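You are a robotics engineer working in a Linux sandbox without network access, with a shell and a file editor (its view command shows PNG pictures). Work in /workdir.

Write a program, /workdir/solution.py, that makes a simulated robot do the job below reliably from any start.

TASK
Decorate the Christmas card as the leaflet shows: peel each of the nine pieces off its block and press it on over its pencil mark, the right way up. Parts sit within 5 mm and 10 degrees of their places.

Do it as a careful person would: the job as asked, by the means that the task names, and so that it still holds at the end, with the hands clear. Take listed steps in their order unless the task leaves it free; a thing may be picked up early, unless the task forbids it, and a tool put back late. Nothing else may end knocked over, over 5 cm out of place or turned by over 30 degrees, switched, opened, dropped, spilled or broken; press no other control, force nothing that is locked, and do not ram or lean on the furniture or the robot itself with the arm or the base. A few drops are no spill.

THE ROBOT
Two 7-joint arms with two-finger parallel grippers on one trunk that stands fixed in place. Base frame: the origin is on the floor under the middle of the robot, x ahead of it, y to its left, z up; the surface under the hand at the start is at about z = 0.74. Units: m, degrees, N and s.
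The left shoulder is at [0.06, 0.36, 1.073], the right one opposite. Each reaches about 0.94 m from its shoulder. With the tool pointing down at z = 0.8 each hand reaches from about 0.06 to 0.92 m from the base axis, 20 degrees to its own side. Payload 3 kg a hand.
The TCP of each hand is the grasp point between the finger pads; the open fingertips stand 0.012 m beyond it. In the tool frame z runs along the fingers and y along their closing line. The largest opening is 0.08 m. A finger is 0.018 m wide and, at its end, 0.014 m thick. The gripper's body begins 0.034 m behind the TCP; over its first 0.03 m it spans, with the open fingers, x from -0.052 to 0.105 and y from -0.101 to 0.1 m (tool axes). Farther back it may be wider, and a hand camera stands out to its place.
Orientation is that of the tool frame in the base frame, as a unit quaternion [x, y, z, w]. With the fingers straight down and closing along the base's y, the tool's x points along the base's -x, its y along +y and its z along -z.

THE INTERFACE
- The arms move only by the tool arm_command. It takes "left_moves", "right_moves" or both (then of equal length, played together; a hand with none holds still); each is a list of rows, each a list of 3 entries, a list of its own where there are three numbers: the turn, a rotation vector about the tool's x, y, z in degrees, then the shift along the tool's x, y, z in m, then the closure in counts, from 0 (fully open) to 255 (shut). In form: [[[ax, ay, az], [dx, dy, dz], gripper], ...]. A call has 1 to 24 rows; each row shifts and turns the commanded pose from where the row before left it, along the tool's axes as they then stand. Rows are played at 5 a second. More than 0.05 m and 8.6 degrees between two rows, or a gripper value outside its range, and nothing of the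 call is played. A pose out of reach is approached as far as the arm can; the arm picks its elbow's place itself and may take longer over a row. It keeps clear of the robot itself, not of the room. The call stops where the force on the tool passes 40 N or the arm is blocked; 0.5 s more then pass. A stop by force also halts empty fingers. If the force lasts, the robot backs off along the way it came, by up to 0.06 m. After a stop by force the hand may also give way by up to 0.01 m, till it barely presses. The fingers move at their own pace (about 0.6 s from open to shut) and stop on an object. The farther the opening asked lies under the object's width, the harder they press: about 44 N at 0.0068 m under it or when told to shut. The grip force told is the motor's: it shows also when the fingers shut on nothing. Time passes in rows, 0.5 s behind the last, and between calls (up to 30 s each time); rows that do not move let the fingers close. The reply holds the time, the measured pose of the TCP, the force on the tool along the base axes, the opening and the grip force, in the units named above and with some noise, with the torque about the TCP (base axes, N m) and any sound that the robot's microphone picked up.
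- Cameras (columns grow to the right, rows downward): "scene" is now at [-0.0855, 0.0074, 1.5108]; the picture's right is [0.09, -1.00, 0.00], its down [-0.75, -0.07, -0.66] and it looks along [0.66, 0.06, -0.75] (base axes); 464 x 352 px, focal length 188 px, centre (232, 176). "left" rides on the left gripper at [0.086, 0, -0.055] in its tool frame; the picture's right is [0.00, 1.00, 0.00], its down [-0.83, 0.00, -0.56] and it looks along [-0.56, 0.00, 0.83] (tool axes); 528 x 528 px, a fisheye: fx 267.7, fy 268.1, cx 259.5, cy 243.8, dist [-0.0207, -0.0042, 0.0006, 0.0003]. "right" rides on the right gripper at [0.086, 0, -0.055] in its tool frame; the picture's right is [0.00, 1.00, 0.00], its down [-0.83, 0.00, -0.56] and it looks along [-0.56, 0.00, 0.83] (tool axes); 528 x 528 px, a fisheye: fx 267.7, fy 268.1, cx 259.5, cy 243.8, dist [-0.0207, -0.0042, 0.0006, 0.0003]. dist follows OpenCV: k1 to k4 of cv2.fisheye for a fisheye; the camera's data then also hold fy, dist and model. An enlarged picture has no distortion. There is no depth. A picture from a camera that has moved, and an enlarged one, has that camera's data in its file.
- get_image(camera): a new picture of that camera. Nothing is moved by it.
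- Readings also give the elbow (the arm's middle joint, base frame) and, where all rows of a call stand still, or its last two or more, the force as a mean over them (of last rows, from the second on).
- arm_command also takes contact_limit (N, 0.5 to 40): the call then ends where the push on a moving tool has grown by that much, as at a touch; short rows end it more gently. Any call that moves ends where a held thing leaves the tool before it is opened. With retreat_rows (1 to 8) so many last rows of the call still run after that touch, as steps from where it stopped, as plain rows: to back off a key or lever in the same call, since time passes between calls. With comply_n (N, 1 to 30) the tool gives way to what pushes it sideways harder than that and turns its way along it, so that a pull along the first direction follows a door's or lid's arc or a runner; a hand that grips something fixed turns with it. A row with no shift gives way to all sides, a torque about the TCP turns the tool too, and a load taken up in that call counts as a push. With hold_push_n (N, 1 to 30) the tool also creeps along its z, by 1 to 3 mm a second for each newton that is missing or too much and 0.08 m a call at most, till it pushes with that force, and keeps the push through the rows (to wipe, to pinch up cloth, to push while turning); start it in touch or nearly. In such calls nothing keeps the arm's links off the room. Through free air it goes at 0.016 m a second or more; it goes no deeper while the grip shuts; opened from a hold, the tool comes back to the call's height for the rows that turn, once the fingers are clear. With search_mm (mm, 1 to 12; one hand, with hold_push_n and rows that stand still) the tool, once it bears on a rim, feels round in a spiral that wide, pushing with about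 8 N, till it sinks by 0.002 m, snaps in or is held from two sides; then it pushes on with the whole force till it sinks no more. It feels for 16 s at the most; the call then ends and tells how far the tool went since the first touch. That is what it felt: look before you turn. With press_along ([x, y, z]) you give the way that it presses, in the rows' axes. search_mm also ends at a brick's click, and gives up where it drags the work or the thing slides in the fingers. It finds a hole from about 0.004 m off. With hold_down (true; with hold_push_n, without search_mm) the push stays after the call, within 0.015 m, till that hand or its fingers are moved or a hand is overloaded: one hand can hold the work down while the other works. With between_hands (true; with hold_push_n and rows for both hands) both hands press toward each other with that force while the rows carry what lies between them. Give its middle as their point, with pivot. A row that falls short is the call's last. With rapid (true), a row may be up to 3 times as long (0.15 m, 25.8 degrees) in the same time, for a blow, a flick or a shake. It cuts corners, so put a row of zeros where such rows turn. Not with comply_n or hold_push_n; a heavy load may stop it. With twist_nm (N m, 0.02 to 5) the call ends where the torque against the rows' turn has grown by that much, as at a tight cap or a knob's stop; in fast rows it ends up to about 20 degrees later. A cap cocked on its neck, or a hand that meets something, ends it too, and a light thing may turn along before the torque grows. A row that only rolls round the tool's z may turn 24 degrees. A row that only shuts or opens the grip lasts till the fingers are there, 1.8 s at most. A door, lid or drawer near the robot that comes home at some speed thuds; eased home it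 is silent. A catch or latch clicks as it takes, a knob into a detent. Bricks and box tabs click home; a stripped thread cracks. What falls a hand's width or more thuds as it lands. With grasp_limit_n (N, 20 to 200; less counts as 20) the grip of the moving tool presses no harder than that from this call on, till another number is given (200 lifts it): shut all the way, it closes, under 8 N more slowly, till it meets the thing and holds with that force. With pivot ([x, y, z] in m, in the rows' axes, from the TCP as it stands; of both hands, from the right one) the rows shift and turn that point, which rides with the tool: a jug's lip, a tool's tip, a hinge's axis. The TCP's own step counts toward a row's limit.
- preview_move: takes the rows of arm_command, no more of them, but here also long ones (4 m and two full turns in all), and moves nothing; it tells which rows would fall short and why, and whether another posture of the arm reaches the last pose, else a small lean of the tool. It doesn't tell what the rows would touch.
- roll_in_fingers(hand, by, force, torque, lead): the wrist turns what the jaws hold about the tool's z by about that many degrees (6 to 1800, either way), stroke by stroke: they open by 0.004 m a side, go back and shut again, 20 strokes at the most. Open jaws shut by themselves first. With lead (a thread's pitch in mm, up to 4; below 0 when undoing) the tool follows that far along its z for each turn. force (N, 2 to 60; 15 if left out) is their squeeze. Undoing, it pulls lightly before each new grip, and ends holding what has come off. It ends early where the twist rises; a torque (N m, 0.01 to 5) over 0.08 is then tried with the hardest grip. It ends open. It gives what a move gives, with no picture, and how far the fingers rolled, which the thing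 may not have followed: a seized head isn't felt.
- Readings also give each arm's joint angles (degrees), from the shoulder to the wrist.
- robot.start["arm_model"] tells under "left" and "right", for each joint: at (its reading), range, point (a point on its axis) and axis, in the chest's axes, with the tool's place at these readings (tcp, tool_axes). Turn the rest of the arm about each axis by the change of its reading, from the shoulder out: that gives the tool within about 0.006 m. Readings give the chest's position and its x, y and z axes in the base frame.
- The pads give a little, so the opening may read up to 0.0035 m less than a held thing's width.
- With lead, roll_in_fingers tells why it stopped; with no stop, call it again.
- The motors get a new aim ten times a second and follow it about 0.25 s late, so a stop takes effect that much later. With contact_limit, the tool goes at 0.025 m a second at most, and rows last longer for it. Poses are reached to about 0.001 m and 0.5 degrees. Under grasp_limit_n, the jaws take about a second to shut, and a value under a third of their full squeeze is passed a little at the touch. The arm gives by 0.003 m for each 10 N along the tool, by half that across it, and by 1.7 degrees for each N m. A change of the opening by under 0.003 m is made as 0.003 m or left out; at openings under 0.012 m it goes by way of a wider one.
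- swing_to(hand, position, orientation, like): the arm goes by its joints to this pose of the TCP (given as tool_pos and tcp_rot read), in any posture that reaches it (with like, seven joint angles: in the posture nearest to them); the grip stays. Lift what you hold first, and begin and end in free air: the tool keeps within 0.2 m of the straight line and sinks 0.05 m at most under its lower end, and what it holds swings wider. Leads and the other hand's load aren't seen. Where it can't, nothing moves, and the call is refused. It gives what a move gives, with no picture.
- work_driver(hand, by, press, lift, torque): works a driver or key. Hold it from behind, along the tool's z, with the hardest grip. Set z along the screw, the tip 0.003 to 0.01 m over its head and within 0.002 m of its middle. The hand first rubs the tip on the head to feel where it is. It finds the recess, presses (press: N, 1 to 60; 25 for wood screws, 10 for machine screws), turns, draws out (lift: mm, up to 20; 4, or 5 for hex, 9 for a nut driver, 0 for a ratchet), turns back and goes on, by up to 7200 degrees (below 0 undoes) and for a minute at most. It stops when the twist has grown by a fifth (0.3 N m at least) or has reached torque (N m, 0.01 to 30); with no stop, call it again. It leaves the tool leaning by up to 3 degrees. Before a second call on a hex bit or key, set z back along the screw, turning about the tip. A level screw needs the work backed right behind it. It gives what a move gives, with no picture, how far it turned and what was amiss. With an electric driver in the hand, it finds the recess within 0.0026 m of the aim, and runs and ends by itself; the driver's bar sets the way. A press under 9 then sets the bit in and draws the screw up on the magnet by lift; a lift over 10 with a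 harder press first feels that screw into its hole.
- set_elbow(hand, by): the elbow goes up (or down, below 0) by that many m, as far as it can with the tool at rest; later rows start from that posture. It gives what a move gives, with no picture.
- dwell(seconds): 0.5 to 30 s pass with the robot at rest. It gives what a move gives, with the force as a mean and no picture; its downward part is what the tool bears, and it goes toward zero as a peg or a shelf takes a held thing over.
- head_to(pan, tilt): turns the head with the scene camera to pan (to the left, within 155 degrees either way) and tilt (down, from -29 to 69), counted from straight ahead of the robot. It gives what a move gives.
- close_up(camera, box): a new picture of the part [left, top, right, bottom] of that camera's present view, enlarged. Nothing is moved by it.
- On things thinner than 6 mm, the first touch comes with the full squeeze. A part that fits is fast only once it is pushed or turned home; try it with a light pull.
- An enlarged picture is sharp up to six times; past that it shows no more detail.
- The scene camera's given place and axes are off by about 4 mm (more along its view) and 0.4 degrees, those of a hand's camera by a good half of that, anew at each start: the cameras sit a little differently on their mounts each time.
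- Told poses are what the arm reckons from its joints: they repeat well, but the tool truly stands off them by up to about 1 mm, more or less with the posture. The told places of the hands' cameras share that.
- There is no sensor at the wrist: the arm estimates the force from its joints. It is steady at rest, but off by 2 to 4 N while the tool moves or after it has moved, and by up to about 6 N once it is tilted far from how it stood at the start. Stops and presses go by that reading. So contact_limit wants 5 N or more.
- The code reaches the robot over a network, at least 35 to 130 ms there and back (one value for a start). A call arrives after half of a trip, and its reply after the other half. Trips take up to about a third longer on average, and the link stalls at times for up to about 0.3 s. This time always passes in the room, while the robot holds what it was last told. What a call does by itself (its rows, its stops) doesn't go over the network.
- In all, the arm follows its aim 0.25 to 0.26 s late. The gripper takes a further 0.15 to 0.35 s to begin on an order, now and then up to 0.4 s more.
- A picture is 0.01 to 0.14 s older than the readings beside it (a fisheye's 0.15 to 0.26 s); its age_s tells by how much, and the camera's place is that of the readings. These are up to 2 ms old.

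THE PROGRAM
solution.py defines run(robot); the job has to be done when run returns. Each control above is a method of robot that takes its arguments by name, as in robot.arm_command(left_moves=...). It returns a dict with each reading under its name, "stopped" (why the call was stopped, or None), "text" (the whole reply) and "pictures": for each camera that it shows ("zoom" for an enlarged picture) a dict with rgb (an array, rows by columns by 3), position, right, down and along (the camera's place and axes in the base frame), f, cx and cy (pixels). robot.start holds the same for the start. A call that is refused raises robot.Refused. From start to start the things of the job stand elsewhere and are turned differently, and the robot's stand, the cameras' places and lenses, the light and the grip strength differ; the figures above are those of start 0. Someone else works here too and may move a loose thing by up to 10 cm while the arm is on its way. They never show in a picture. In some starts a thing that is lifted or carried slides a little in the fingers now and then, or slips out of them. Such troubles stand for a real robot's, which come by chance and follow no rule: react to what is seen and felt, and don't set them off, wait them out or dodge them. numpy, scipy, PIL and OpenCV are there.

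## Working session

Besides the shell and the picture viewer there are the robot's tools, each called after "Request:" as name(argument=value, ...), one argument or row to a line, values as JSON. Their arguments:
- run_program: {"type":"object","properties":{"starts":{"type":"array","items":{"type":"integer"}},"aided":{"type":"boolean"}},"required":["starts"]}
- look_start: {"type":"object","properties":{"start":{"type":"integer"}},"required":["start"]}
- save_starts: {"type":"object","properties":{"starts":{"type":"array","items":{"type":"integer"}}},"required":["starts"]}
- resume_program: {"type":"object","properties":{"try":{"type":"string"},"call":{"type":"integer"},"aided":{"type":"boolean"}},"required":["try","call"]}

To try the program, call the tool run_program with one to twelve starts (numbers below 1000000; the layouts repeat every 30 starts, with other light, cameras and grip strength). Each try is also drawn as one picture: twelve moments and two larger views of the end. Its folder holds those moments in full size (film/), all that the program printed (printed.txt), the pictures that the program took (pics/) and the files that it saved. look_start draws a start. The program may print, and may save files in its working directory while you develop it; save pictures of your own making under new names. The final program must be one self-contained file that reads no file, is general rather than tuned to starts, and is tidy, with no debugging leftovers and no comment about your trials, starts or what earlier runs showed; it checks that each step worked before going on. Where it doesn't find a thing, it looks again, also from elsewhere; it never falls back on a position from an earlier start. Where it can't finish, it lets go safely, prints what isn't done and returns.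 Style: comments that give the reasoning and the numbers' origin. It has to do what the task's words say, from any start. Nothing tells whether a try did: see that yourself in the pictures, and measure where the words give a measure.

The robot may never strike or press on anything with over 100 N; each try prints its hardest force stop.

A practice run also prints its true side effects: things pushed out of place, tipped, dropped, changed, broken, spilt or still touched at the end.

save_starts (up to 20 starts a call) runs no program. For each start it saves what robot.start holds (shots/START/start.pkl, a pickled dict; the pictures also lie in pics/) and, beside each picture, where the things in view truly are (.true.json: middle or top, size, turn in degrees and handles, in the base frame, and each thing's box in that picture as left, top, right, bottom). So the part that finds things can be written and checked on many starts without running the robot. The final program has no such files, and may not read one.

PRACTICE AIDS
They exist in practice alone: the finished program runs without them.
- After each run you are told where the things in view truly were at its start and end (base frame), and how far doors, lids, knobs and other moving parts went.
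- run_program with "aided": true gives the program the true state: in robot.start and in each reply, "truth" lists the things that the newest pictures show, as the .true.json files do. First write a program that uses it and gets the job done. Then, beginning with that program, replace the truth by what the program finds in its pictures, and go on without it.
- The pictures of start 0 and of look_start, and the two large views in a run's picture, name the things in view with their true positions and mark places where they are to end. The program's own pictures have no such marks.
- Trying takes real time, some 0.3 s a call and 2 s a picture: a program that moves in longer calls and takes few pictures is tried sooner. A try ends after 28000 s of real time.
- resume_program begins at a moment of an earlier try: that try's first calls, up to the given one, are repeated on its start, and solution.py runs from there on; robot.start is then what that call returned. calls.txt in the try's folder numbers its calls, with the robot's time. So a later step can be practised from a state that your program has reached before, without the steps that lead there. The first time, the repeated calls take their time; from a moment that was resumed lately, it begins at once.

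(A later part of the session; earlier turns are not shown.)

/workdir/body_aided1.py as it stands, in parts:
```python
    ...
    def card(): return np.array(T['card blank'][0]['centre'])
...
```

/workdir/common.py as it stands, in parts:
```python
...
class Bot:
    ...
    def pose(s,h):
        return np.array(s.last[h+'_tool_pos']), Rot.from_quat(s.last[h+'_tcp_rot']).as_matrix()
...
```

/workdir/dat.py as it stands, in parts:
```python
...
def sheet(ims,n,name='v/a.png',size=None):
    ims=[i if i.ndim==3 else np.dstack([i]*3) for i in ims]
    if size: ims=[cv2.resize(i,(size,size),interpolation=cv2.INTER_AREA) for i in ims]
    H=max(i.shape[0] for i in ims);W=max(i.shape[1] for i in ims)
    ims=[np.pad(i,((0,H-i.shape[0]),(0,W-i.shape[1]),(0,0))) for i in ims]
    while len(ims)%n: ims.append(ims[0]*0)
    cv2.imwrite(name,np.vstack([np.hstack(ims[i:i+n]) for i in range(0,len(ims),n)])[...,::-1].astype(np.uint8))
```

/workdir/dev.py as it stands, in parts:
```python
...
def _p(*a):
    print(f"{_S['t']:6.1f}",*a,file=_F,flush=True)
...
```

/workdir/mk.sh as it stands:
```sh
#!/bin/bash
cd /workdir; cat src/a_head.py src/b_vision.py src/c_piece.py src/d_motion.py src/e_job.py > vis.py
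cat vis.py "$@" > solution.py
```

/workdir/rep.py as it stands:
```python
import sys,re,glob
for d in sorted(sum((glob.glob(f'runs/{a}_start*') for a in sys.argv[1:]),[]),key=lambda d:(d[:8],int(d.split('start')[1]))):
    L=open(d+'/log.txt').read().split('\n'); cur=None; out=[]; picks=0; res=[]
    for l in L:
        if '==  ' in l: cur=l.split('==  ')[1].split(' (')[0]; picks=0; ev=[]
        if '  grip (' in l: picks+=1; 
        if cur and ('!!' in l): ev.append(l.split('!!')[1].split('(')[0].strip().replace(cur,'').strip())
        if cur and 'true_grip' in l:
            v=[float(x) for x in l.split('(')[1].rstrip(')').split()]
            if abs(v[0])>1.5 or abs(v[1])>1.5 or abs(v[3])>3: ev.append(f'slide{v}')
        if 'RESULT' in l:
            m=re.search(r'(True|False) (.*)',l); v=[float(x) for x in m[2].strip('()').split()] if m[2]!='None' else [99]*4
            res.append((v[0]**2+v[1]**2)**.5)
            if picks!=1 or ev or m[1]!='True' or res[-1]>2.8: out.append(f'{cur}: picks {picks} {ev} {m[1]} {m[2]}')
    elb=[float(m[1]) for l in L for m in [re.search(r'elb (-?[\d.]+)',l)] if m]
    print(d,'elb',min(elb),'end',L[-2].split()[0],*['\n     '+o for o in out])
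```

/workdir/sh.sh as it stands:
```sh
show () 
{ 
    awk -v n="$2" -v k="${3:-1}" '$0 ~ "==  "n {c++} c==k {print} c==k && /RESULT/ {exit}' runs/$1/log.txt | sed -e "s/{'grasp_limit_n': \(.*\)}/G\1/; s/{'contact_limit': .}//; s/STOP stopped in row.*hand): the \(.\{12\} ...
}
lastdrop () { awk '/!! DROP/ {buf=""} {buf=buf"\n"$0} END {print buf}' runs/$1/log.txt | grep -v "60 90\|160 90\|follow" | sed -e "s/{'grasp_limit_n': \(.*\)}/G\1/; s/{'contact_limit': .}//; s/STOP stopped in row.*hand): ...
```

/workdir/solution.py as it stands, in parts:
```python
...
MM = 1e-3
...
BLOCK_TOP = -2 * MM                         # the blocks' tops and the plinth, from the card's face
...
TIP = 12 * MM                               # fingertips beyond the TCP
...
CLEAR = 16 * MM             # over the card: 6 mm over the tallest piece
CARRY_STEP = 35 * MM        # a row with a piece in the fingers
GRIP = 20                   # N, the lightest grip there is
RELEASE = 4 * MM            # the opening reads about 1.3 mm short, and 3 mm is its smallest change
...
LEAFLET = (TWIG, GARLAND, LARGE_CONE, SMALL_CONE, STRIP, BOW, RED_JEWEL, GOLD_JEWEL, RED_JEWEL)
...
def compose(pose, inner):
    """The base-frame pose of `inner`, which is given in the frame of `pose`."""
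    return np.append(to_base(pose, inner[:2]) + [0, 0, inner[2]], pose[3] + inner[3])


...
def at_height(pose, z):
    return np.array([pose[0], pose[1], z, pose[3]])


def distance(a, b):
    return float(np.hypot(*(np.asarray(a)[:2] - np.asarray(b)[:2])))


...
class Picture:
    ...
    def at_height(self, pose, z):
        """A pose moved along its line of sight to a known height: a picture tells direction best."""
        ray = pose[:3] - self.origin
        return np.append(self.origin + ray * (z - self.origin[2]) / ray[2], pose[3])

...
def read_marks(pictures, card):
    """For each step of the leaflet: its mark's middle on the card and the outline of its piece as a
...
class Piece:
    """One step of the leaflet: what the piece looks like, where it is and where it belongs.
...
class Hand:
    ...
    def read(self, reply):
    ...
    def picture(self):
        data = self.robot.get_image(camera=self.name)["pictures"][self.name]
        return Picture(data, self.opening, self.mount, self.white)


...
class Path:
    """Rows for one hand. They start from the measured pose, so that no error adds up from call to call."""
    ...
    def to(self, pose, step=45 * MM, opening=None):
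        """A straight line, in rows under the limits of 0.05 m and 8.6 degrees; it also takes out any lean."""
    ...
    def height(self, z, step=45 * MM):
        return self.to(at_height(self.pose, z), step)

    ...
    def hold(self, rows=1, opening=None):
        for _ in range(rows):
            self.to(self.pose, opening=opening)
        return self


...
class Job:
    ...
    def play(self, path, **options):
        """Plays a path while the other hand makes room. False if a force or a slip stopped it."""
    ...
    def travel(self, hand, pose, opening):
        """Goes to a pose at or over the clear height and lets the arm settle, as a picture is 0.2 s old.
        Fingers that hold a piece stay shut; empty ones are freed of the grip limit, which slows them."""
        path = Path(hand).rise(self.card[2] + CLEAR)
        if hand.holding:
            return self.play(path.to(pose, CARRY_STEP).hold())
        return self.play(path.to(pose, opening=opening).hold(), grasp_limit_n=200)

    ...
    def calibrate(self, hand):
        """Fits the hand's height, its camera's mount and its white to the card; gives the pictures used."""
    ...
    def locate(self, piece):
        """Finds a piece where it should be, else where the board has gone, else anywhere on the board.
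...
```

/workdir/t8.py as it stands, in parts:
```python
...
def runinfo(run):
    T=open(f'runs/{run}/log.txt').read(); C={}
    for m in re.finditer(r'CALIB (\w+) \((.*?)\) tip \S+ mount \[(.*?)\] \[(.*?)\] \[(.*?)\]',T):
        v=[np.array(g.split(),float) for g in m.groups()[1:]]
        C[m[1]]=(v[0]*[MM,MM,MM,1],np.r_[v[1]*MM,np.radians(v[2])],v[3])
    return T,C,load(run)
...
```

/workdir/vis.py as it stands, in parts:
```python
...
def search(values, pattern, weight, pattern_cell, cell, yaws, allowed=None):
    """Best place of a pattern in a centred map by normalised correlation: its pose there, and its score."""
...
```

Request:
run_program(
  starts=[21,22,23,24],
  aided=true,
)

```text
start 21: the program ran to its end; ended at 298 s after 205 calls; force stops 0; side effects: none; picture: runs/044_start21/film.png
truly, at the start (base frame, m): fir twig middle [0.54, 0.225, 0.761], turned -90.0 degrees; holly garland middle [0.415, -0.175, 0.761], turned -90.0 degrees; large pine cone middle [0.57, 0.155, 0.761], turned -110.0 degrees; small pine cone middle [0.48, 0.155, 0.761], turned -65.0 degrees; greeting strip middle [0.48, -0.175, 0.761], turned -84.0 degrees; wired ribbon bow middle [0.41, 0.19, 0.764], turned -100.0 degrees; red jewel middle [0.555, -0.175, 0.762], turned -90.0 degrees; gold jewel middle [0.555, -0.13, 0.762], turned -90.0 degrees; red jewel middle [0.555, -0.22, 0.762], turned -90.0 degrees; card blank middle [0.51, 0.01, 0.76], turned -90.0 degrees; teal project board middle [0.5, 0.01, 0.751], turned -90.0 degrees; leaflet middle [0.781, 0.024, 0.873], turned -97.0 degrees
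truly, at the end (base frame, m): fir twig middle [0.54, 0.052, 0.763], turned -88.0 degrees; holly garland middle [0.443, 0.01, 0.763], turned -90.0 degrees; large pine cone middle [0.518, 0.006, 0.763], turned -89.0 degrees; small pine cone middle [0.571, 0.007, 0.763], turned -91.0 degrees; greeting strip middle [0.475, -0.014, 0.763], turned -90.0 degrees; wired ribbon bow middle [0.472, 0.047, 0.766], turned -89.0 degrees; red jewel middle [0.507, -0.032, 0.764], turned -90.0 degrees; gold jewel middle [0.542, -0.035, 0.764], turned -91.0 degrees; red jewel middle [0.511, 0.055, 0.767], turned -15.0 degrees; card blank middle [0.511, 0.011, 0.76], turned -90.0 degrees; teal project board middle [0.5, 0.01, 0.751], turned -90.0 degrees; leaflet middle [0.781, 0.024, 0.873], turned -97.0 degrees; folded red t-shirt middle [0.495, 0.706, 0.771], turned -89.0 degrees; folded red t-shirt middle [0.505, 0.71, 0.75], turned -91.0 degrees
Not done: red jewel

start 22: the program ran to its end; ended at 271 s after 186 calls; force stops 0; side effects: none; picture: runs/044_start22/film.png
truly, at the start (base frame, m): fir twig middle [0.49, 0.225, 0.761], turned -90.0 degrees; holly garland middle [0.365, -0.175, 0.761], turned -90.0 degrees; large pine cone middle [0.52, 0.155, 0.761], turned -110.0 degrees; small pine cone middle [0.43, 0.155, 0.761], turned -65.0 degrees; greeting strip middle [0.43, -0.175, 0.761], turned -84.0 degrees; wired ribbon bow middle [0.36, 0.19, 0.764], turned -100.0 degrees; red jewel middle [0.505, -0.175, 0.762], turned -90.0 degrees; gold jewel middle [0.505, -0.13, 0.762], turned -90.0 degrees; red jewel middle [0.505, -0.22, 0.762], turned -90.0 degrees; leaflet middle [0.739, 0.048, 0.873], turned -89.0 degrees; card blank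 middle [0.46, 0.01, 0.76], turned -90.0 degrees; teal project board middle [0.45, 0.01, 0.751], turned -90.0 degrees
truly, at the end (base frame, m): fir twig middle [0.489, 0.051, 0.763], turned -88.0 degrees; holly garland middle [0.391, 0.011, 0.763], turned -91.0 degrees; large pine cone middle [0.467, 0.007, 0.763], turned -89.0 degrees; small pine cone middle [0.519, 0.007, 0.763], turned -92.0 degrees; greeting strip middle [0.423, -0.014, 0.763], turned -91.0 degrees; wired ribbon bow middle [0.422, 0.047, 0.766], turned -91.0 degrees; red jewel middle [0.455, -0.035, 0.764], turned 46.0 degrees; gold jewel middle [0.487, -0.035, 0.764], turned -90.0 degrees; red jewel middle [0.521, -0.033, 0.764], turned -90.0 degrees; card blank middle [0.459, 0.01, 0.76], turned -90.0 degrees; teal project board middle [0.45, 0.01, 0.751], turned -90.0 degrees; leaflet middle [0.739, 0.048, 0.873], turned -89.0 degrees; folded red t-shirt middle [0.445, 0.705, 0.771], turned -89.0 degrees; folded red t-shirt middle [0.455, 0.71, 0.75], turned -91.0 degrees
All nine pieces are on their marks.

start 23: the program ran to its end; ended at 248 s after 174 calls; force stops 0; side effects: none; picture: runs/044_start23/film.png
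truly, at the start (base frame, m): fir twig middle [0.59, 0.175, 0.761], turned -90.0 degrees; holly garland middle [0.465, -0.225, 0.761], turned -90.0 degrees; large pine cone middle [0.62, 0.105, 0.761], turned -110.0 degrees; small pine cone middle [0.53, 0.105, 0.761], turned -65.0 degrees; greeting strip middle [0.53, -0.225, 0.761], turned -84.0 degrees; wired ribbon bow middle [0.46, 0.14, 0.764], turned -100.0 degrees; red jewel middle [0.605, -0.225, 0.762], turned -90.0 degrees; gold jewel middle [0.605, -0.18, 0.762], turned -90.0 degrees; red jewel middle [0.605, -0.27, 0.762], turned -90.0 degrees; card blank middle [0.56, -0.04, 0.76], turned -90.0 degrees; leaflet middle [0.83, -0.023, 0.873], turned -97.0 degrees; teal project board middle [0.55, -0.04, 0.751], turned -90.0 degrees
truly, at the end (base frame, m): fir twig middle [0.589, 0.002, 0.763], turned -88.0 degrees; holly garland middle [0.494, -0.04, 0.763], turned -90.0 degrees; large pine cone middle [0.569, -0.043, 0.763], turned -90.0 degrees; small pine cone middle [0.621, -0.042, 0.763], turned -89.0 degrees; greeting strip middle [0.524, -0.062, 0.763], turned -90.0 degrees; wired ribbon bow middle [0.521, -0.003, 0.766], turned -87.0 degrees; red jewel middle [0.557, -0.082, 0.764], turned -90.0 degrees; gold jewel middle [0.592, -0.084, 0.764], turned -90.0 degrees; red jewel middle [0.623, -0.081, 0.764], turned -90.0 degrees; card blank middle [0.56, -0.039, 0.76], turned -90.0 degrees; teal project board middle [0.55, -0.039, 0.751], turned -90.0 degrees; leaflet middle [0.83, -0.023, 0.873], turned -97.0 degrees; folded red t-shirt middle [0.545, 0.656, 0.771], turned -89.0 degrees; folded red t-shirt middle [0.555, 0.66, 0.75], turned -91.0 degrees
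All nine pieces are on their marks.

start 24: the program ran to its end; ended at 252 s after 175 calls; force stops 0; side effects: none; picture: runs/044_start24/film.png
truly, at the start (base frame, m): fir twig middle [0.49, 0.275, 0.761], turned -90.0 degrees; holly garland middle [0.365, -0.125, 0.761], turned -90.0 degrees; large pine cone middle [0.52, 0.205, 0.761], turned -110.0 degrees; small pine cone middle [0.43, 0.205, 0.761], turned -65.0 degrees; greeting strip middle [0.43, -0.125, 0.761], turned -84.0 degrees; wired ribbon bow middle [0.36, 0.24, 0.764], turned -100.0 degrees; red jewel middle [0.505, -0.125, 0.762], turned -90.0 degrees; gold jewel middle [0.505, -0.08, 0.762], turned -90.0 degrees; red jewel middle [0.505, -0.17, 0.762], turned -90.0 degrees; leaflet middle [0.749, 0.111, 0.873], turned -84.0 degrees; card blank middle [0.46, 0.06, 0.76], turned -90.0 degrees; teal project board middle [0.45, 0.06, 0.751], turned -90.0 degrees
truly, at the end (base frame, m): fir twig middle [0.491, 0.101, 0.763], turned -88.0 degrees; holly garland middle [0.391, 0.061, 0.763], turned -90.0 degrees; large pine cone middle [0.468, 0.057, 0.763], turned -90.0 degrees; small pine cone middle [0.52, 0.057, 0.763], turned -91.0 degrees; greeting strip middle [0.423, 0.036, 0.763], turned -90.0 degrees; wired ribbon bow middle [0.422, 0.095, 0.766], turned -92.0 degrees; red jewel middle [0.457, 0.015, 0.764], turned -90.0 degrees; gold jewel middle [0.49, 0.014, 0.764], turned -90.0 degrees; red jewel middle [0.521, 0.018, 0.764], turned -90.0 degrees; card blank middle [0.459, 0.06, 0.76], turned -90.0 degrees; teal project board middle [0.45, 0.06, 0.751], turned -90.0 degrees; leaflet middle [0.749, 0.111, 0.873], turned -84.0 degrees; folded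 red t-shirt middle [0.445, 0.755, 0.771], turned -89.0 degrees; folded red t-shirt middle [0.455, 0.76, 0.75], turned -91.0 degrees
All nine pieces are on their marks.
```

```bash
cd /workdir && python rep.py 044; for f in runs/044*/log.txt; do sed -n '/==  red/,$p' $f | grep "  grip (\|RESULT\|follow.*False\|STOP" | cut -c1-75 | sed 's/.*at (/(/; s/open.*//; s/.*RESULT//' | tr '\n' ' '; echo; done
```

```text
runs/044_start21 elb -0.38 end 297.6 
     fir twig: picks 1 ['slide[4.3, -0.2, 0.0, -0.7]'] True (-0.2 0.9 0.0 2.3) 
     red jewel: picks 2 ['MISSED carry', 'NOT SIGHTED', 'NOT SIGHTED', 'NOT SIGHTED', 'NOT SIGHTED', 'NOT SIGHTED'] False None 
     red jewel: picks 2 ['MISSED pick'] True (0.0 -0.2 0.0 0.0)
runs/044_start22 elb -0.39 end 270.7
runs/044_start23 elb -0.35 end 248.0 
     fir twig: picks 1 ['slide[-1.7, -0.2, 0.0, 0.4]'] True (-1.2 0.6 0.0 2.4)
runs/044_start24 elb -0.42 end 252.4 
     fir twig: picks 1 ['slide[1.6, 0.4, 0.0, 0.3]'] True (1.5 0.4 0.0 2.2) 
     ribbon bow: picks 1 ['slide[1.9, 0.5, 0.0, -2.2]'] True (0.8 -1.2 0.0 -2.7)
(49.3 -228.0 -2.0 -45.0)   198.6    play r 12 (61.9 -42.4 15.3 -45.1) err (0.1 -0.5 -0.7 -0.1) F [-0. (56.8 -85.1 -2.0 89.2)   red jewel False None (44.0 -140.5 -2.0 -30.0)   gold jewel True (1.4 -0.6 0.0 0.0) (44.0 -185.3 -2.0 15.0)   264.0    play r 4 (43.7 -185.2 5.2 15.0) err (-0.4 0.1 7.2 -0.0) F [-0.1,   265.0    play r 4 (44.0 -185.0 5.1 15.0) err (0.3 0.2 19.1 0.0) F [0.0, -0 (43.7 -184.9 -2.0 90.0)   red jewel True (0.0 -0.2 0.0 0.0)  293.8    play r 23 (0.4 52.5 3.5 89.5) err (0.1 -0.8 17.5 0.2) F [0.8, -0. 
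(46.9 -232.6 -2.0 105.0)   red jewel True (-0.1 -0.5 0.0 0.0) (44.7 -139.7 -2.0 15.0)   gold jewel True (-1.9 -0.4 0.0 0.0) (44.6 -184.5 -2.0 -45.0)   red jewel True (-0.7 -2.2 0.0 0.0) 
(47.2 -228.7 -2.0 120.0)   red jewel True (0.5 0.4 0.0 0.0) (45.5 -139.4 -2.0 -45.0)   gold jewel True (1.1 -0.5 0.0 0.0) (45.4 -185.1 -2.0 30.0)   red jewel True (0.4 -0.2 0.0 0.0) 
(45.0 -228.3 -2.0 -30.0)   red jewel True (-0.3 -0.5 0.0 0.0) (44.7 -139.6 -2.0 120.0)   gold jewel True (0.5 -1.4 0.0 0.0) (46.0 -183.9 -2.0 105.0)   red jewel True (1.4 -2.0 0.0 0.0) 
```

```bash
cd /workdir && . ./sh.sh; show 044_start21 "red jewel" 1 | grep -v "160 90\|60 90" | cut -c1-150 | head -30; echo ...; show 044_start21 "red jewel" 2 | cut -c1-150| head -12; tail -6 runs/044_start21/log.txt | cut -c1-200
```

```text
 185.7 ==  red jewel (48.6 -228.2 -2.0 0.0) (61.9 -41.9 0.0 0.0)
 188.8    play r 12 (48.5 -167.8 62.6 90.0)  F [0.9, 1.2, -0.4] w 79.8 0.0 G200 
 188.8   find red jewel #41 10 15 -> (49.4 -228.0 -2.0 0.0) 0.99 0.01s TRUE (47.5 -228.7 -4.3 0.4) tilt 0
 188.8  grip (-0.1 -0.1 0.0 -45.0) at (49.3 -228.0 -2.0 -45.0) open 25.1 width 11.1 price 0.8 slope [0. 0.]
 193.1    play r 18 (49.9 -228.5 15.6 -44.9)  F [-0.2, 0.8, 0.4] w 24.9 0.0 G200 
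 194.5    play r 4 (48.8 -227.5 -2.0 -44.8)  F [-0.3, -0.4, 0.6] w 24.9 0.0  
 195.8    play r 1 (49.5 -227.6 -2.0 -44.8)  F [0.6, -0.5, 0.1] w 10.9 12.0 G20 
 198.6    play r 12 (61.9 -42.4 15.3 -45.1)  F [-0.4, -0.7, -0.1] w 5.9 0.0  STOP held thing l -0.22 
 198.6 !! MISSED carry red jewel (57.8 -102.7 -2.0 0.0)
 202.7    play r 18 (57.4 -42.7 63.2 90.5)  F [0.2, 0.7, -2.1] w 79.8 0.0 G200 
 202.7   find red jewel #42 10 15 -> (58.8 -111.7 -2.0 0.0) 0.5 0.01s TRUE (58.5 -84.6 -4.3 -0.6) tilt 0
 205.8    play r 12 (46.4 0.3 133.6 0.3)  F [1.1, -0.2, -0.9] w 79.8 0.1 G200 
 205.8 find_card right (511.0 10.7 763.3 0.4)
 205.8  grip (0.0 0.0 0.0 90.0) at (56.8 -85.1 -2.0 89.2) open 25.0 width 11.0 price 0.0 slope [-0. -0.]
 209.3    play r 12 (55.6 -86.1 15.9 89.3)  F [1.1, 1.2, 0.1] w 24.9 0.0 G200 
 210.7    play r 4 (57.7 -84.5 -1.3 89.1)  F [-0.1, -0.5, 0.0] w 24.9 0.1  
 211.9    play r 1 (57.7 -84.7 -1.3 89.1)  F [0.4, -0.4, -1.7] w 10.9 12.6 G20 
 214.1    play r 8 (61.4 -41.7 15.6 90.1)  F [0.8, 1.6, 0.4] w 10.6 20.7  
 214.1   follow #44 True (511.7 11.3 763.3 0.3)
 214.1  true_grip (0.0 0.0 0.0 0.0)
 216.3    play r 7 (61.5 -42.3 0.1 90.2)  F [1.4, 0.9, -0.2] w 14.6 0.0  
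 218.2    play r 4 (62.5 18.5 62.2 89.6)  F [1.5, 0.5, -0.3] w 79.8 0.1 G200 
 218.2   follow #45 True (510.9 10.9 763.3 0.4)
 218.2   find red jewel #45 10 15 -> (67.9 -38.9 0.0 0.0) 0.5 0.01s TRUE (29.2 18.9 59.7 14.6) tilt 178
 218.2 !! NOT SIGHTED red jewel
 221.3    play r 12 (46.0 -0.6 132.9 -0.4)  F [0.4, 0.0, -0.4] w 79.8 0.1 G200 
 221.3 find_card right (511.3 10.9 763.3 0.4)
 224.8    play r 12 (62.2 18.5 61.7 89.6)  F [0.5, 0.5, -0.7] w 79.8 0.1 G200 
 224.8   follow #47 True (510.6 11.1 763.3 0.3)
 224.8   find red jewel #47 10 15 -> (60.9 -38.9 0.0 0.0) 0.5 0.01s TRUE (28.5 17.7 58.7 14.7) tilt 175
...
 258.2 ==  red jewel (48.1 -183.3 -2.0 0.0) (-4.0 -42.7 0.0 0.0)
 259.9    play r 5 (48.6 -124.0 63.2 89.4)  F [-0.1, 1.1, -0.6] w 10.4 42.3  
 259.9   find red jewel #58 10 15 -> (44.0 -185.3 -2.0 0.0) 0.96 0.01s TRUE (42.5 -185.5 -4.3 -0.4) tilt 0
 259.9  grip (0.0 -0.1 0.0 15.0) at (44.0 -185.3 -2.0 15.0) open 25.8 width 11.8 price 0.9 slope [0. 0.]
 262.6    play r 10 (45.0 -184.9 16.3 15.4)  F [0.4, 0.5, -1.2] w 10.4 41.3  
 264.0    play r 4 (43.7 -185.2 5.2 15.0)  F [-0.1, -1.1, 0.3] w 10.1 42.0  STOP force on the -0.31 
 264.0 !! MISSED pick red jewel (44.0 -185.3 -2.0 0.0)
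 265.0    play r 4 (44.0 -185.0 5.1 15.0)  F [0.0, -0.6, 0.1] w 10.1 41.8  STOP force on the -0.31 
 266.3    play r 1 (43.9 -185.0 5.1 15.0)  F [-0.5, -0.7, -0.5] w 14.3 0.0  
 269.1    play r 11 (44.2 -125.0 62.2 89.6)  F [-0.1, 0.0, -1.8] w 79.5 0.1 G200 
 269.1   find red jewel #59 10 15 -> (43.7 -184.9 -2.0 0.0) 0.97 0.01s TRUE (42.5 -185.5 -4.3 -0.4) tilt 0
 269.1  grip (0.0 0.0 0.0 90.0) at (43.7 -184.9 -2.0 90.0) open 25.5 width 11.5 price 0.0 slope [-0. -0.]
 288.6   find gold jewel #63 6 6 -> (31.5 -45.7 0.0 0.0) 0.92 0.01s TRUE (30.2 -46.5 -2.3 -1.5) tilt 0
 288.6   find red jewel #63 6 6 -> (-3.9 -43.2 0.0 0.0) 0.93 0.01s TRUE (-4.8 -44.2 -2.3 -0.5) tilt 0
 293.8    play r 23 (0.4 52.5 3.5 89.5) err (0.1 -0.8 17.5 0.2) F [0.8, -0.1, 0.9] w 10.6 42.2 {'contact_limit': 6} STOP stopped in row 22 (right hand): the force on the tool changed by as much as was
 295.0    play r 1 (-0.1 53.0 3.6 89.5) err (-0.5 0.5 0.1 0.0) F [-0.3, -0.6, 0.0] w 14.6 0.2   elb -0.24 
 297.6    play r 10 (6.7 -300.2 99.2 89.6) err (0.5 -0.1 -0.8 0.1) F [-1.0, -0.3, 0.0] w 14.6 0.0   elb -0.37 
 297.6 END
```

```bash
cd /workdir && python - <<'EOF'
from t8 import *
T,C,L=runinfo('044_start21')
ims=[]
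for i,box in ((42,(200,130,330,260)),(44,(195,290,325,420)),(45,(120,290,250,420)),(57,(195,290,325,420))):
    x0,y0,x1,y1=box; im=L[i]['pic']['rgb'][y0:y1,x0:x1].astype(float); im=255*(im/255)**0.6
    ims.append(cv2.resize(im,(390,390),interpolation=cv2.INTER_CUBIC).clip(0,255).astype(np.uint8))
for i in (42,43,44,45): print(i,[(t['centre'],t['tilt'],t['foot_top_z'],t['yaw']) for t in L[i]['truth'] if t['name']=='red jewel'], L[i]['last']['right_tool_pos'])
sheet(ims,4)
EOF
grep -n "follow #5[3-7]" runs/044_start21/log.txt | head
```

```text
42 [([0.555, -0.174, 0.762], 0, [0.759, 0.765], -90.0), ([0.567, -0.075, 0.762], 0, [0.759, 0.765], -91.0)] [0.5661, -0.0331, 0.8365]
43 [([0.555, -0.174, 0.762], 0, [0.759, 0.765], -90.0), ([0.567, -0.075, 0.762], 0, [0.759, 0.765], -91.0)] [0.5554, 0.01, 0.9069]
44 [([0.555, -0.174, 0.762], 0, [0.759, 0.765], -90.0), ([0.573, -0.034, 0.779], 178, [0.776, 0.783], -105.0)] [0.5727, -0.0305, 0.7889]
45 [([0.555, -0.174, 0.762], 0, [0.759, 0.765], -90.0), ([0.54, 0.03, 0.826], 178, [0.823, 0.83], -75.0)] [0.5741, 0.0301, 0.8355]
255: 235.1   follow #53 True (511.0 11.7 763.3 0.3)
271: 246.8   follow #55 True (511.7 11.0 763.3 0.5)
275: 253.2   follow #56 True (510.5 11.2 763.3 0.3)
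280: 258.2   follow #57 True (511.2 11.2 763.3 0.4)
```

View /workdir/v/a.png

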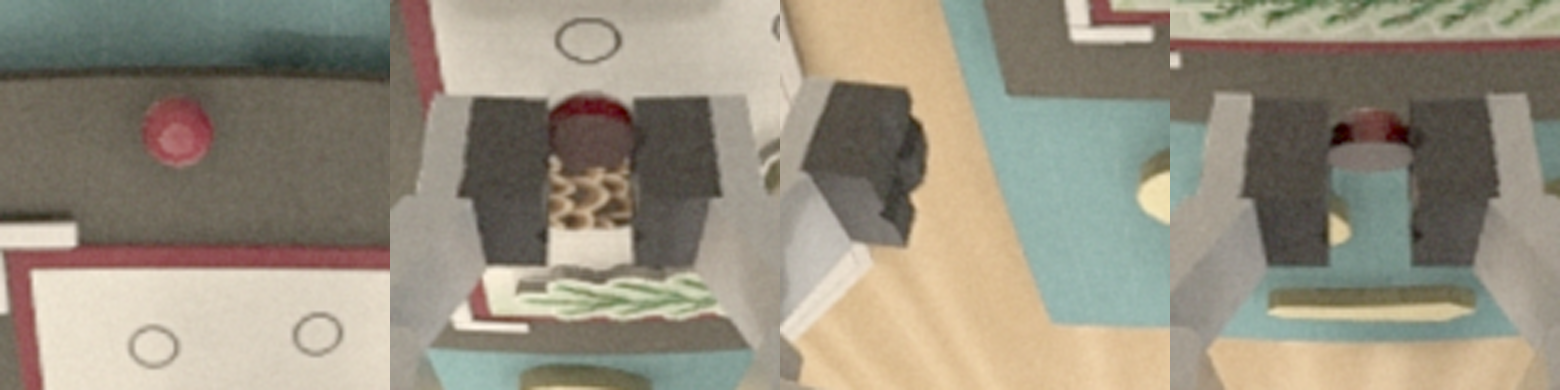

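```bash
cd /workdir && cat > exp_flip.py <<'EOF'

# ---------------- experiment: take a loose jewel off the plinth again and again at several heights
def _decorate(self):
    hand=self.hands[0]
    marks=read_marks(self.calibrate(hand),self.card)
    self.pieces=[Piece(kind,*mark) for kind,mark in zip(LEAFLET,marks)]
    rng=np.random.default_rng(int(abs(self.card[0]*1e7+self.card[1]*1e8)))
    for n,y,x in ((6,-0.23,0.057),(7,-0.14,0.0),(8,-0.185,-0.057)):
        piece=self.pieces[n]; piece.hand=hand; piece.place=np.array([0.045,y,BLOCK_TOP,0])
        if not self.locate(piece): return
        home=np.array([x,-0.08,BLOCK_TOP,0])
        for k in range(11):
            if not self.locate(piece): _p('OUTCOME lost'); break
            h=0 if k==0 else rng.choice([-1.5,0.7,1.3,2.0]); off=rng.normal(0,1.0,2)*MM*(k>0)
            piece.tried.append(np.zeros(4))
            t=compose(self.card,piece.place+[*off,h*MM,90])
            self.travel(hand,at_height(t,self.card[2]+CLEAR),25*MM)
            self.play(Path(hand).to(at_height(t,hand.pose[2]-4*MM)).to(t,5*MM),contact_limit=8)
            z=hand.pose[2]-self.card[2]-piece.place[2]
            self.play(Path(hand).hold(opening=0),grasp_limit_n=GRIP); w=hand.opening
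            g=compose(self.card,home+[0,0,0,90])
            self.play(Path(hand).height(hand.pose[2]+4*MM,2*MM).height(g[2]+18*MM,8*MM).to(g+[0,0.035,0.018,0],CARRY_STEP).to(g+[0,0,0.018,0],CARRY_STEP).hold())
            hand.picture(); tr=min([t for t in _S['truth'] if 'jewel' in t['name']],key=lambda t:distance(t['centre'],hand.pose))
            _p('OUTCOME',k,'h',h,'z',round(z*1e3,1),'w',round(w*1e3,1),round(hand.opening*1e3,1),'tilt',tr['tilt'],'up',round((tr['centre'][2]-hand.pose[2]-hand.tip+TIP)*1e3,1))
            if hand.holding: self.play(Path(hand).to(g+[0,0,max(z,0),0],4.5*MM).hold(opening=hand.opening+RELEASE))
            piece.place=home
            if tr['tilt']>60: return
Job.decorate=_decorate
EOF
./mk.sh dev.py exp_flip.py; python -c "import ast;ast.parse(open('solution.py').read())"
```

```text
(no output)
```

Request:
run_program(
  starts=[21,22,23],
  aided=true,
)

```text
start 21: the program ran to its end; ended at 328 s after 268 calls; force stops 7, the hardest at 40 N; side effects: none; picture: runs/045_start21/film.png
truly, at the start (base frame, m): fir twig middle [0.54, 0.225, 0.761], turned -90.0 degrees; holly garland middle [0.415, -0.175, 0.761], turned -90.0 degrees; large pine cone middle [0.57, 0.155, 0.761], turned -110.0 degrees; small pine cone middle [0.48, 0.155, 0.761], turned -65.0 degrees; greeting strip middle [0.48, -0.175, 0.761], turned -84.0 degrees; wired ribbon bow middle [0.41, 0.19, 0.764], turned -100.0 degrees; red jewel middle [0.555, -0.175, 0.762], turned -90.0 degrees; gold jewel middle [0.555, -0.13, 0.762], turned -90.0 degrees; red jewel middle [0.555, -0.22, 0.762], turned -90.0 degrees; card blank middle [0.51, 0.01, 0.76], turned -90.0 degrees; teal project board middle [0.5, 0.01, 0.751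], turned -90.0 degrees; leaflet middle [0.781, 0.024, 0.873], turned -97.0 degrees
truly, at the end (base frame, m): fir twig middle [0.543, 0.226, 0.761], turned -89.0 degrees; holly garland middle [0.423, -0.175, 0.761], turned -89.0 degrees; large pine cone middle [0.574, 0.156, 0.761], turned -109.0 degrees; small pine cone middle [0.484, 0.155, 0.761], turned -64.0 degrees; greeting strip middle [0.488, -0.175, 0.761], turned -83.0 degrees; wired ribbon bow middle [0.413, 0.189, 0.764], turned -99.0 degrees; red jewel middle [0.455, -0.065, 0.762], turned -89.0 degrees; gold jewel middle [0.513, -0.068, 0.762], turned -57.0 degrees; red jewel middle [0.572, -0.069, 0.762], turned -90.0 degrees; card blank middle [0.515, 0.011, 0.76], turned -89.0 degrees; teal project board middle [0.506, 0.01, 0.751], turned -89.0 degrees; leaflet middle [0.781, 0.024, 0.873], turned -97.0 degrees; folded red t-shirt middle [0.495, 0.706, 0.771], turned -89.0 degrees; folded red t-shirt middle [0.505, 0.71, 0.75], turned -91.0 degrees
Not done: fir twig, holly garland, large pine cone, small pine cone, greeting strip, ribbon bow, red jewel, gold jewel, red jewel

start 22: the program ran to its end; ended at 375 s after 279 calls; force stops 4, the hardest at 40 N; side effects: none; picture: runs/045_start22/film.png
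truly, at the start (base frame, m): fir twig middle [0.49, 0.225, 0.761], turned -90.0 degrees; holly garland middle [0.365, -0.175, 0.761], turned -90.0 degrees; large pine cone middle [0.52, 0.155, 0.761], turned -110.0 degrees; small pine cone middle [0.43, 0.155, 0.761], turned -65.0 degrees; greeting strip middle [0.43, -0.175, 0.761], turned -84.0 degrees; wired ribbon bow middle [0.36, 0.19, 0.764], turned -100.0 degrees; red jewel middle [0.505, -0.175, 0.762], turned -90.0 degrees; gold jewel middle [0.505, -0.13, 0.762], turned -90.0 degrees; red jewel middle [0.505, -0.22, 0.762], turned -90.0 degrees; leaflet middle [0.739, 0.048, 0.873], turned -89.0 degrees; card blank middle [0.46, 0.01, 0.76], turned -90.0 degrees; teal project board middle [0.45, 0.01, 0.751], turned -90.0 degrees
truly, at the end (base frame, m): fir twig middle [0.49, 0.225, 0.761], turned -90.0 degrees; holly garland middle [0.365, -0.175, 0.761], turned -90.0 degrees; large pine cone middle [0.52, 0.155, 0.761], turned -110.0 degrees; small pine cone middle [0.43, 0.155, 0.761], turned -65.0 degrees; greeting strip middle [0.43, -0.175, 0.761], turned -84.0 degrees; wired ribbon bow middle [0.36, 0.19, 0.764], turned -100.0 degrees; red jewel middle [0.403, -0.068, 0.762], turned -78.0 degrees; gold jewel middle [0.459, -0.068, 0.762], turned -76.0 degrees; red jewel middle [0.517, -0.07, 0.762], turned -80.0 degrees; card blank middle [0.46, 0.01, 0.76], turned -90.0 degrees; teal project board middle [0.45, 0.01, 0.751], turned -90.0 degrees; leaflet middle [0.739, 0.048, 0.873], turned -89.0 degrees; folded red t-shirt middle [0.445, 0.705, 0.771], turned -89.0 degrees; folded red t-shirt middle [0.455, 0.71, 0.75], turned -91.0 degrees
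Not done: fir twig, holly garland, large pine cone, small pine cone, greeting strip, ribbon bow, red jewel, gold jewel, red jewel

start 23: the program ran to its end; ended at 183 s after 137 calls; force stops 2, the hardest at 40 N; side effects: xc jewel is still touched; picture: runs/045_start23/film.png
truly, at the start (base frame, m): fir twig middle [0.59, 0.175, 0.761], turned -90.0 degrees; holly garland middle [0.465, -0.225, 0.761], turned -90.0 degrees; large pine cone middle [0.62, 0.105, 0.761], turned -110.0 degrees; small pine cone middle [0.53, 0.105, 0.761], turned -65.0 degrees; greeting strip middle [0.53, -0.225, 0.761], turned -84.0 degrees; wired ribbon bow middle [0.46, 0.14, 0.764], turned -100.0 degrees; red jewel middle [0.605, -0.225, 0.762], turned -90.0 degrees; gold jewel middle [0.605, -0.18, 0.762], turned -90.0 degrees; red jewel middle [0.605, -0.27, 0.762], turned -90.0 degrees; card blank middle [0.56, -0.04, 0.76], turned -90.0 degrees; leaflet middle [0.83, -0.023, 0.873], turned -97.0 degrees; teal project board middle [0.55, -0.04, 0.751], turned -90.0 degrees
truly, at the end (base frame, m): fir twig middle [0.591, 0.175, 0.761], turned -90.0 degrees; holly garland middle [0.468, -0.225, 0.761], turned -90.0 degrees; large pine cone middle [0.621, 0.105, 0.761], turned -110.0 degrees; small pine cone middle [0.531, 0.105, 0.761], turned -65.0 degrees; greeting strip middle [0.533, -0.225, 0.761], turned -84.0 degrees; wired ribbon bow middle [0.461, 0.14, 0.764], turned -100.0 degrees; red jewel middle [0.608, -0.225, 0.762], turned -90.0 degrees; gold jewel middle [0.562, -0.341, 0.867], turned -90.0 degrees; red jewel middle [0.621, -0.12, 0.762], turned -74.0 degrees; card blank middle [0.562, -0.04, 0.76], turned -90.0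 degrees; teal project board middle [0.552, -0.04, 0.751], turned -90.0 degrees; leaflet middle [0.83, -0.023, 0.873], turned -97.0 degrees; folded red t-shirt middle [0.545, 0.656, 0.771], turned -89.0 degrees; folded red t-shirt middle [0.555, 0.66, 0.75], turned -91.0 degrees
Not done: fir twig, holly garland, large pine cone, small pine cone, greeting strip, ribbon bow, red jewel, gold jewel, red jewel
```

```bash
cd /workdir && for f in runs/045*/log.txt; do echo $f; grep OUTCOME $f | awk '{if ($3=="lost") printf "lost | "; else printf "%s z%s w%s/%s t%s u%s | ", $3,$7,$9,$10,$12,$14} END {print ""}'; done
```

```text
runs/045_start21/log.txt
0 z-0.0 w11.2/10.9 t1 u2.3 | 1 z2.7 w10.6/10.6 t2 u0.5 | 2 z-0.0 w10.9/10.6 t0 u3.0 | 3 z1.2 w11.2/10.6 t1 u1.9 | 4 z3.0 w11.2/0.0 t0 u-3.5 | 5 z2.2 w10.6/10.6 t1 u-0.3 | 6 z0.0 w10.9/10.6 t21 u4.6 | 7 z3.0 w9.5/0.0 t0 u-3.4 | 8 z2.8 w9.5/0.0 t0 u-13.5 | 9 z2.7 w8.4/0.6 t0 u-13.5 | 10 z2.0 w10.6/10.6 t2 u0.4 | 0 z-0.2 w10.9/10.6 t0 u3.5 | 1 z1.6 w10.6/10.6 t1 u1.5 | 2 z-0.2 w10.9/10.6 t0 u2.8 | 3 z0.4 w11.2/10.6 t1 u2.4 | 4 z1.5 w10.9/10.6 t4 u1.4 | 5 z-0.0 w11.2/10.9 t1 u2.7 | 6 z1.0 w9.5/25.5 t0 u-13.6 | 7 z1.3 w10.6/10.6 t1 u1.7 | 8 z2.3 w0.0/24.9 t0 u-14.6 | 9 z0.0 w16.8/24.9 t0 u-15.8 | 10 z-0.2 w10.9/10.6 t0 u2.4 | 0 z-0.5 w10.9/10.9 t1 u3.2 | 1 z2.7 w7.3/0.0 t0 u-3.7 | 2 z1.0 w11.2/10.6 t0 u1.3 | 3 z2.0 w11.2/10.4 t0 u0.7 | 4 z1.5 w10.9/10.6 t1 u1.5 | 5 z2.9 w9.0/0.0 t0 u-14.1 | 6 z2.9 w0.0/0.0 t0 u-12.8 | 7 z2.8 w10.6/0.0 t0 u-3.6 | 8 z2.8 w10.4/0.0 t0 u-3.1 | 9 z2.8 w10.9/0.0 t0 u-3.5 | 10 z2.8 w8.7/0.0 t0 u-3.2 | 
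runs/045_start22/log.txt
0 z0.0 w10.5/10.5 t0 u2.0 | 1 z0.0 w10.9/10.9 t0 u3.1 | 2 z0.0 w10.9/10.9 t1 u2.3 | 3 z1.9 w10.9/10.5 t1 u0.3 | 4 z0.7 w10.5/10.5 t1 u2.0 | 5 z2.9 w10.5/10.5 t3 u0.7 | 6 z2.3 w10.5/10.5 t0 u1.2 | 7 z1.6 w10.9/10.9 t11 u4.7 | 8 z2.8 w0.0/0.0 t0 u-12.6 | 9 z1.3 w10.5/10.5 t0 u0.5 | 10 z0.0 w10.9/10.9 t0 u2.5 | 0 z0.5 w10.5/10.5 t0 u2.7 | 1 z0.0 w10.9/10.9 t13 u4.0 | 2 z1.3 w10.9/10.5 t1 u1.6 | 3 z2.2 w10.5/10.5 t0 u-0.1 | 4 z2.5 w10.9/10.5 t9 u0.9 | 5 z0.1 w10.5/10.5 t0 u2.4 | 6 z0.1 w20.1/25.1 t0 u-15.6 | 7 z0.0 w10.9/10.9 t22 u4.9 | 8 z0.0 w10.9/10.5 t2 u2.9 | 9 z1.4 w10.9/10.9 t1 u0.8 | 10 z0.0 w10.9/10.5 t2 u1.9 | 0 z-0.3 w10.9/10.9 t0 u2.6 | 1 z-0.1 w10.9/10.5 t0 u2.9 | 2 z-0.1 w20.1/25.4 t0 u-15.6 | 3 z1.3 w10.9/10.9 t27 u6.3 | 4 z1.1 w10.5/10.5 t1 u1.5 | 5 z0.2 w10.5/10.5 t1 u2.1 | 6 z0.7 w10.9/10.9 t27 u6.1 | 7 z0.0 w10.9/10.9 t0 u2.3 | 8 z1.4 w10.9/10.5 t1 u1.5 | 9 z0.1 w10.9/10.5 t0 u2.6 | 10 z0.0 w10.9/10.9 t1 u2.7 | 
runs/045_start23/log.txt
0 z0.5 w10.6/10.6 t0 u2.2 | 1 z2.9 w0.0/25.0 t0 u-15.1 | 2 z1.8 w10.6/10.6 t0 u0.8 | 3 z-0.1 w10.6/10.6 t23 u5.2 | 4 z3.0 w10.6/10.6 t17 u4.2 | 5 z-0.1 w10.6/10.2 t0 u3.1 | 6 z0.7 w10.6/10.6 t1 u2.3 | 7 z3.0 w0.0/0.0 t0 u-12.4 | 8 z0.0 w10.6/10.6 t0 u2.8 | 9 z-0.2 w10.9/10.6 t3 u3.1 | 10 z0.8 w10.9/10.6 t2 u3.2 | 0 z-0.6 w10.9/10.9 t0 u2.7 | 1 z1.4 w10.6/10.6 t1 u1.9 | 2 z0.4 w10.2/10.2 t33 u5.5 | 3 z1.3 w5.4/5.4 t90 u4.7 | 
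```

```bash
cd /workdir && cat > t18.py <<'EOF'
import re,glob,sys,numpy as np
R=[]
for f in sorted(glob.glob(f'runs/{sys.argv[1]}*/log.txt')):
    for l in open(f):
        m=re.search(r'find .*-> \((.*?)\).*TRUE \((.*?)\)',l)
        if m: est,tr=[np.array(g.split(),float) for g in m.groups()]; stop=''
        m=re.search(r'play r \d+ \((.*?)\).*F \[(.*?)\] w (\S+)',l)
        if m and 'contact_limit' in l: p=np.array(m[1].split(),float); stop='c' if 'STOP' in l else ''
        if m and ": 20}" in l: q=np.array(m[1].split(),float); F=np.array(m[2].split(','),float); stop+='G' if 'STOP' in l else ''
        m=re.search(r'OUTCOME (\d+) h (\S+) z (\S+) w (\S+) (\S+) tilt (\d+) up (\S+)',l)
        if m and int(m[1])>0: R.append((int(m[6]),float(m[3]),*(p-est)[:2].round(1),*F,float(m[4]),float(m[7]),stop))
R.sort(key=lambda r:-r[0])
print('tilt z dx dy Fx Fy Fz w up stop')
for r in R[:12]: print(*r)
print('stops'); 
for r in R:
    if 'G' in r[-1]: print(*r)
ok=np.array([r[:-1] for r in R if r[0]<5 and r[8]>-1]); print(len(ok),'ok |dx| mean',np.abs(ok[:,2]).mean(),'|dy|',np.abs(ok[:,3]).mean(),'|Fx|',np.abs(ok[:,4]).mean(), np.sort(np.abs(ok[:,2]))[-8:])
EOF
python t18.py 045
```

```text
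tilt z dx dy Fx Fy Fz w up stop
90 1.3 0.3 0.6 -1.2 -0.5 2.1 5.4 4.7 
33 0.4 -0.3 1.6 -2.2 0.5 -0.5 10.2 5.5 
27 1.3 -1.3 0.6 0.2 1.6 0.3 10.9 6.3 
27 0.7 -1.7 0.5 1.0 -0.5 0.8 10.9 6.1 
23 -0.1 -0.3 -0.2 -1.8 0.3 0.0 10.6 5.2 c
22 0.0 1.1 -0.5 1.1 -0.4 -0.4 10.9 4.9 c
21 0.0 2.2 -1.9 -0.6 -2.1 3.5 10.9 4.6 
17 3.0 0.5 -1.6 -1.2 0.7 -0.9 10.6 4.2 c
13 0.0 -0.7 -0.4 2.0 -1.6 0.5 10.9 4.0 c
11 1.6 1.1 0.0 1.1 -0.9 0.1 10.9 4.7 
9 2.5 1.6 -1.2 1.5 1.2 0.6 10.9 0.9 
4 1.5 -0.9 2.3 1.2 -0.1 1.1 10.9 1.4 
stops
0 1.0 -1.4 1.2 -0.6 -0.8 6.0 9.5 -13.6 G
0 2.3 1.1 1.8 0.6 0.2 1.1 0.0 -14.6 G
0 0.0 0.7 0.9 0.6 0.8 0.1 16.8 -15.8 G
0 0.1 2.1 -0.5 0.3 -0.3 0.4 20.1 -15.6 G
0 -0.1 0.3 1.8 1.5 0.5 -0.5 20.1 -15.6 cG
0 2.9 0.4 1.0 -0.8 -0.1 -0.9 0.0 -15.1 cG
43 ok |dx| mean 0.7767441860465116 |dy| 1.044186046511628 |Fx| 1.269767441860465 [1.3 1.4 1.6 1.9 2.  2.  2.1 2.1]
```

```bash
cd /workdir && python - <<'EOF'
s=open('exp_flip.py').read()
s=s.replace("h=0 if k==0 else rng.choice([-1.5,0.7,1.3,2.0]); off=rng.normal(0,1.0,2)*MM*(k>0)","h=0 if k==0 else 0.6; off=np.zeros(2); mode='ABC'[(k+n)%3] if k else 'A'")
s=s.replace("range(11)","range(13)")
s=s.replace("self.play(Path(hand).hold(opening=0),grasp_limit_n=GRIP); w=hand.opening",
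"""if mode=='B': self.play(Path(hand).hold(opening=14.5*MM))
            if mode=='C':
                self.play(Path(hand).hold(opening=15.5*MM)); self.play(Path(hand).hold(opening=12*MM)); _p('pre',hand.opening)
            self.play(Path(hand).hold(opening=0),grasp_limit_n=GRIP); w=hand.opening""")
s=s.replace("'h',h,","'h',mode,")
open('exp_flip2.py','w').write(s)
EOF
./mk.sh dev.py exp_flip2.py; python -c "import ast;ast.parse(open('solution.py').read())"
cat > t19.py <<'EOF'
import re,glob,sys,collections
R=collections.defaultdict(list)
for f in sorted(sum((glob.glob(f'runs/{a}*/log.txt') for a in sys.argv[1:]),[])):
    stop=''
    for l in open(f):
        if 'passed its limit' in l: stop='!'
        m=re.search(r'OUTCOME (\d+) h (\S+) z (\S+) w (\S+) (\S+) tilt (\d+) up (\S+)',l)
        if m:
            R[m[2] if int(m[1]) else 'block'].append((m[6] if float(m[7])>-2 else 'x')+stop); stop=''
for k,v in R.items(): print(k,len(v),' '.join(v))
EOF
```

```text
(no output)
```

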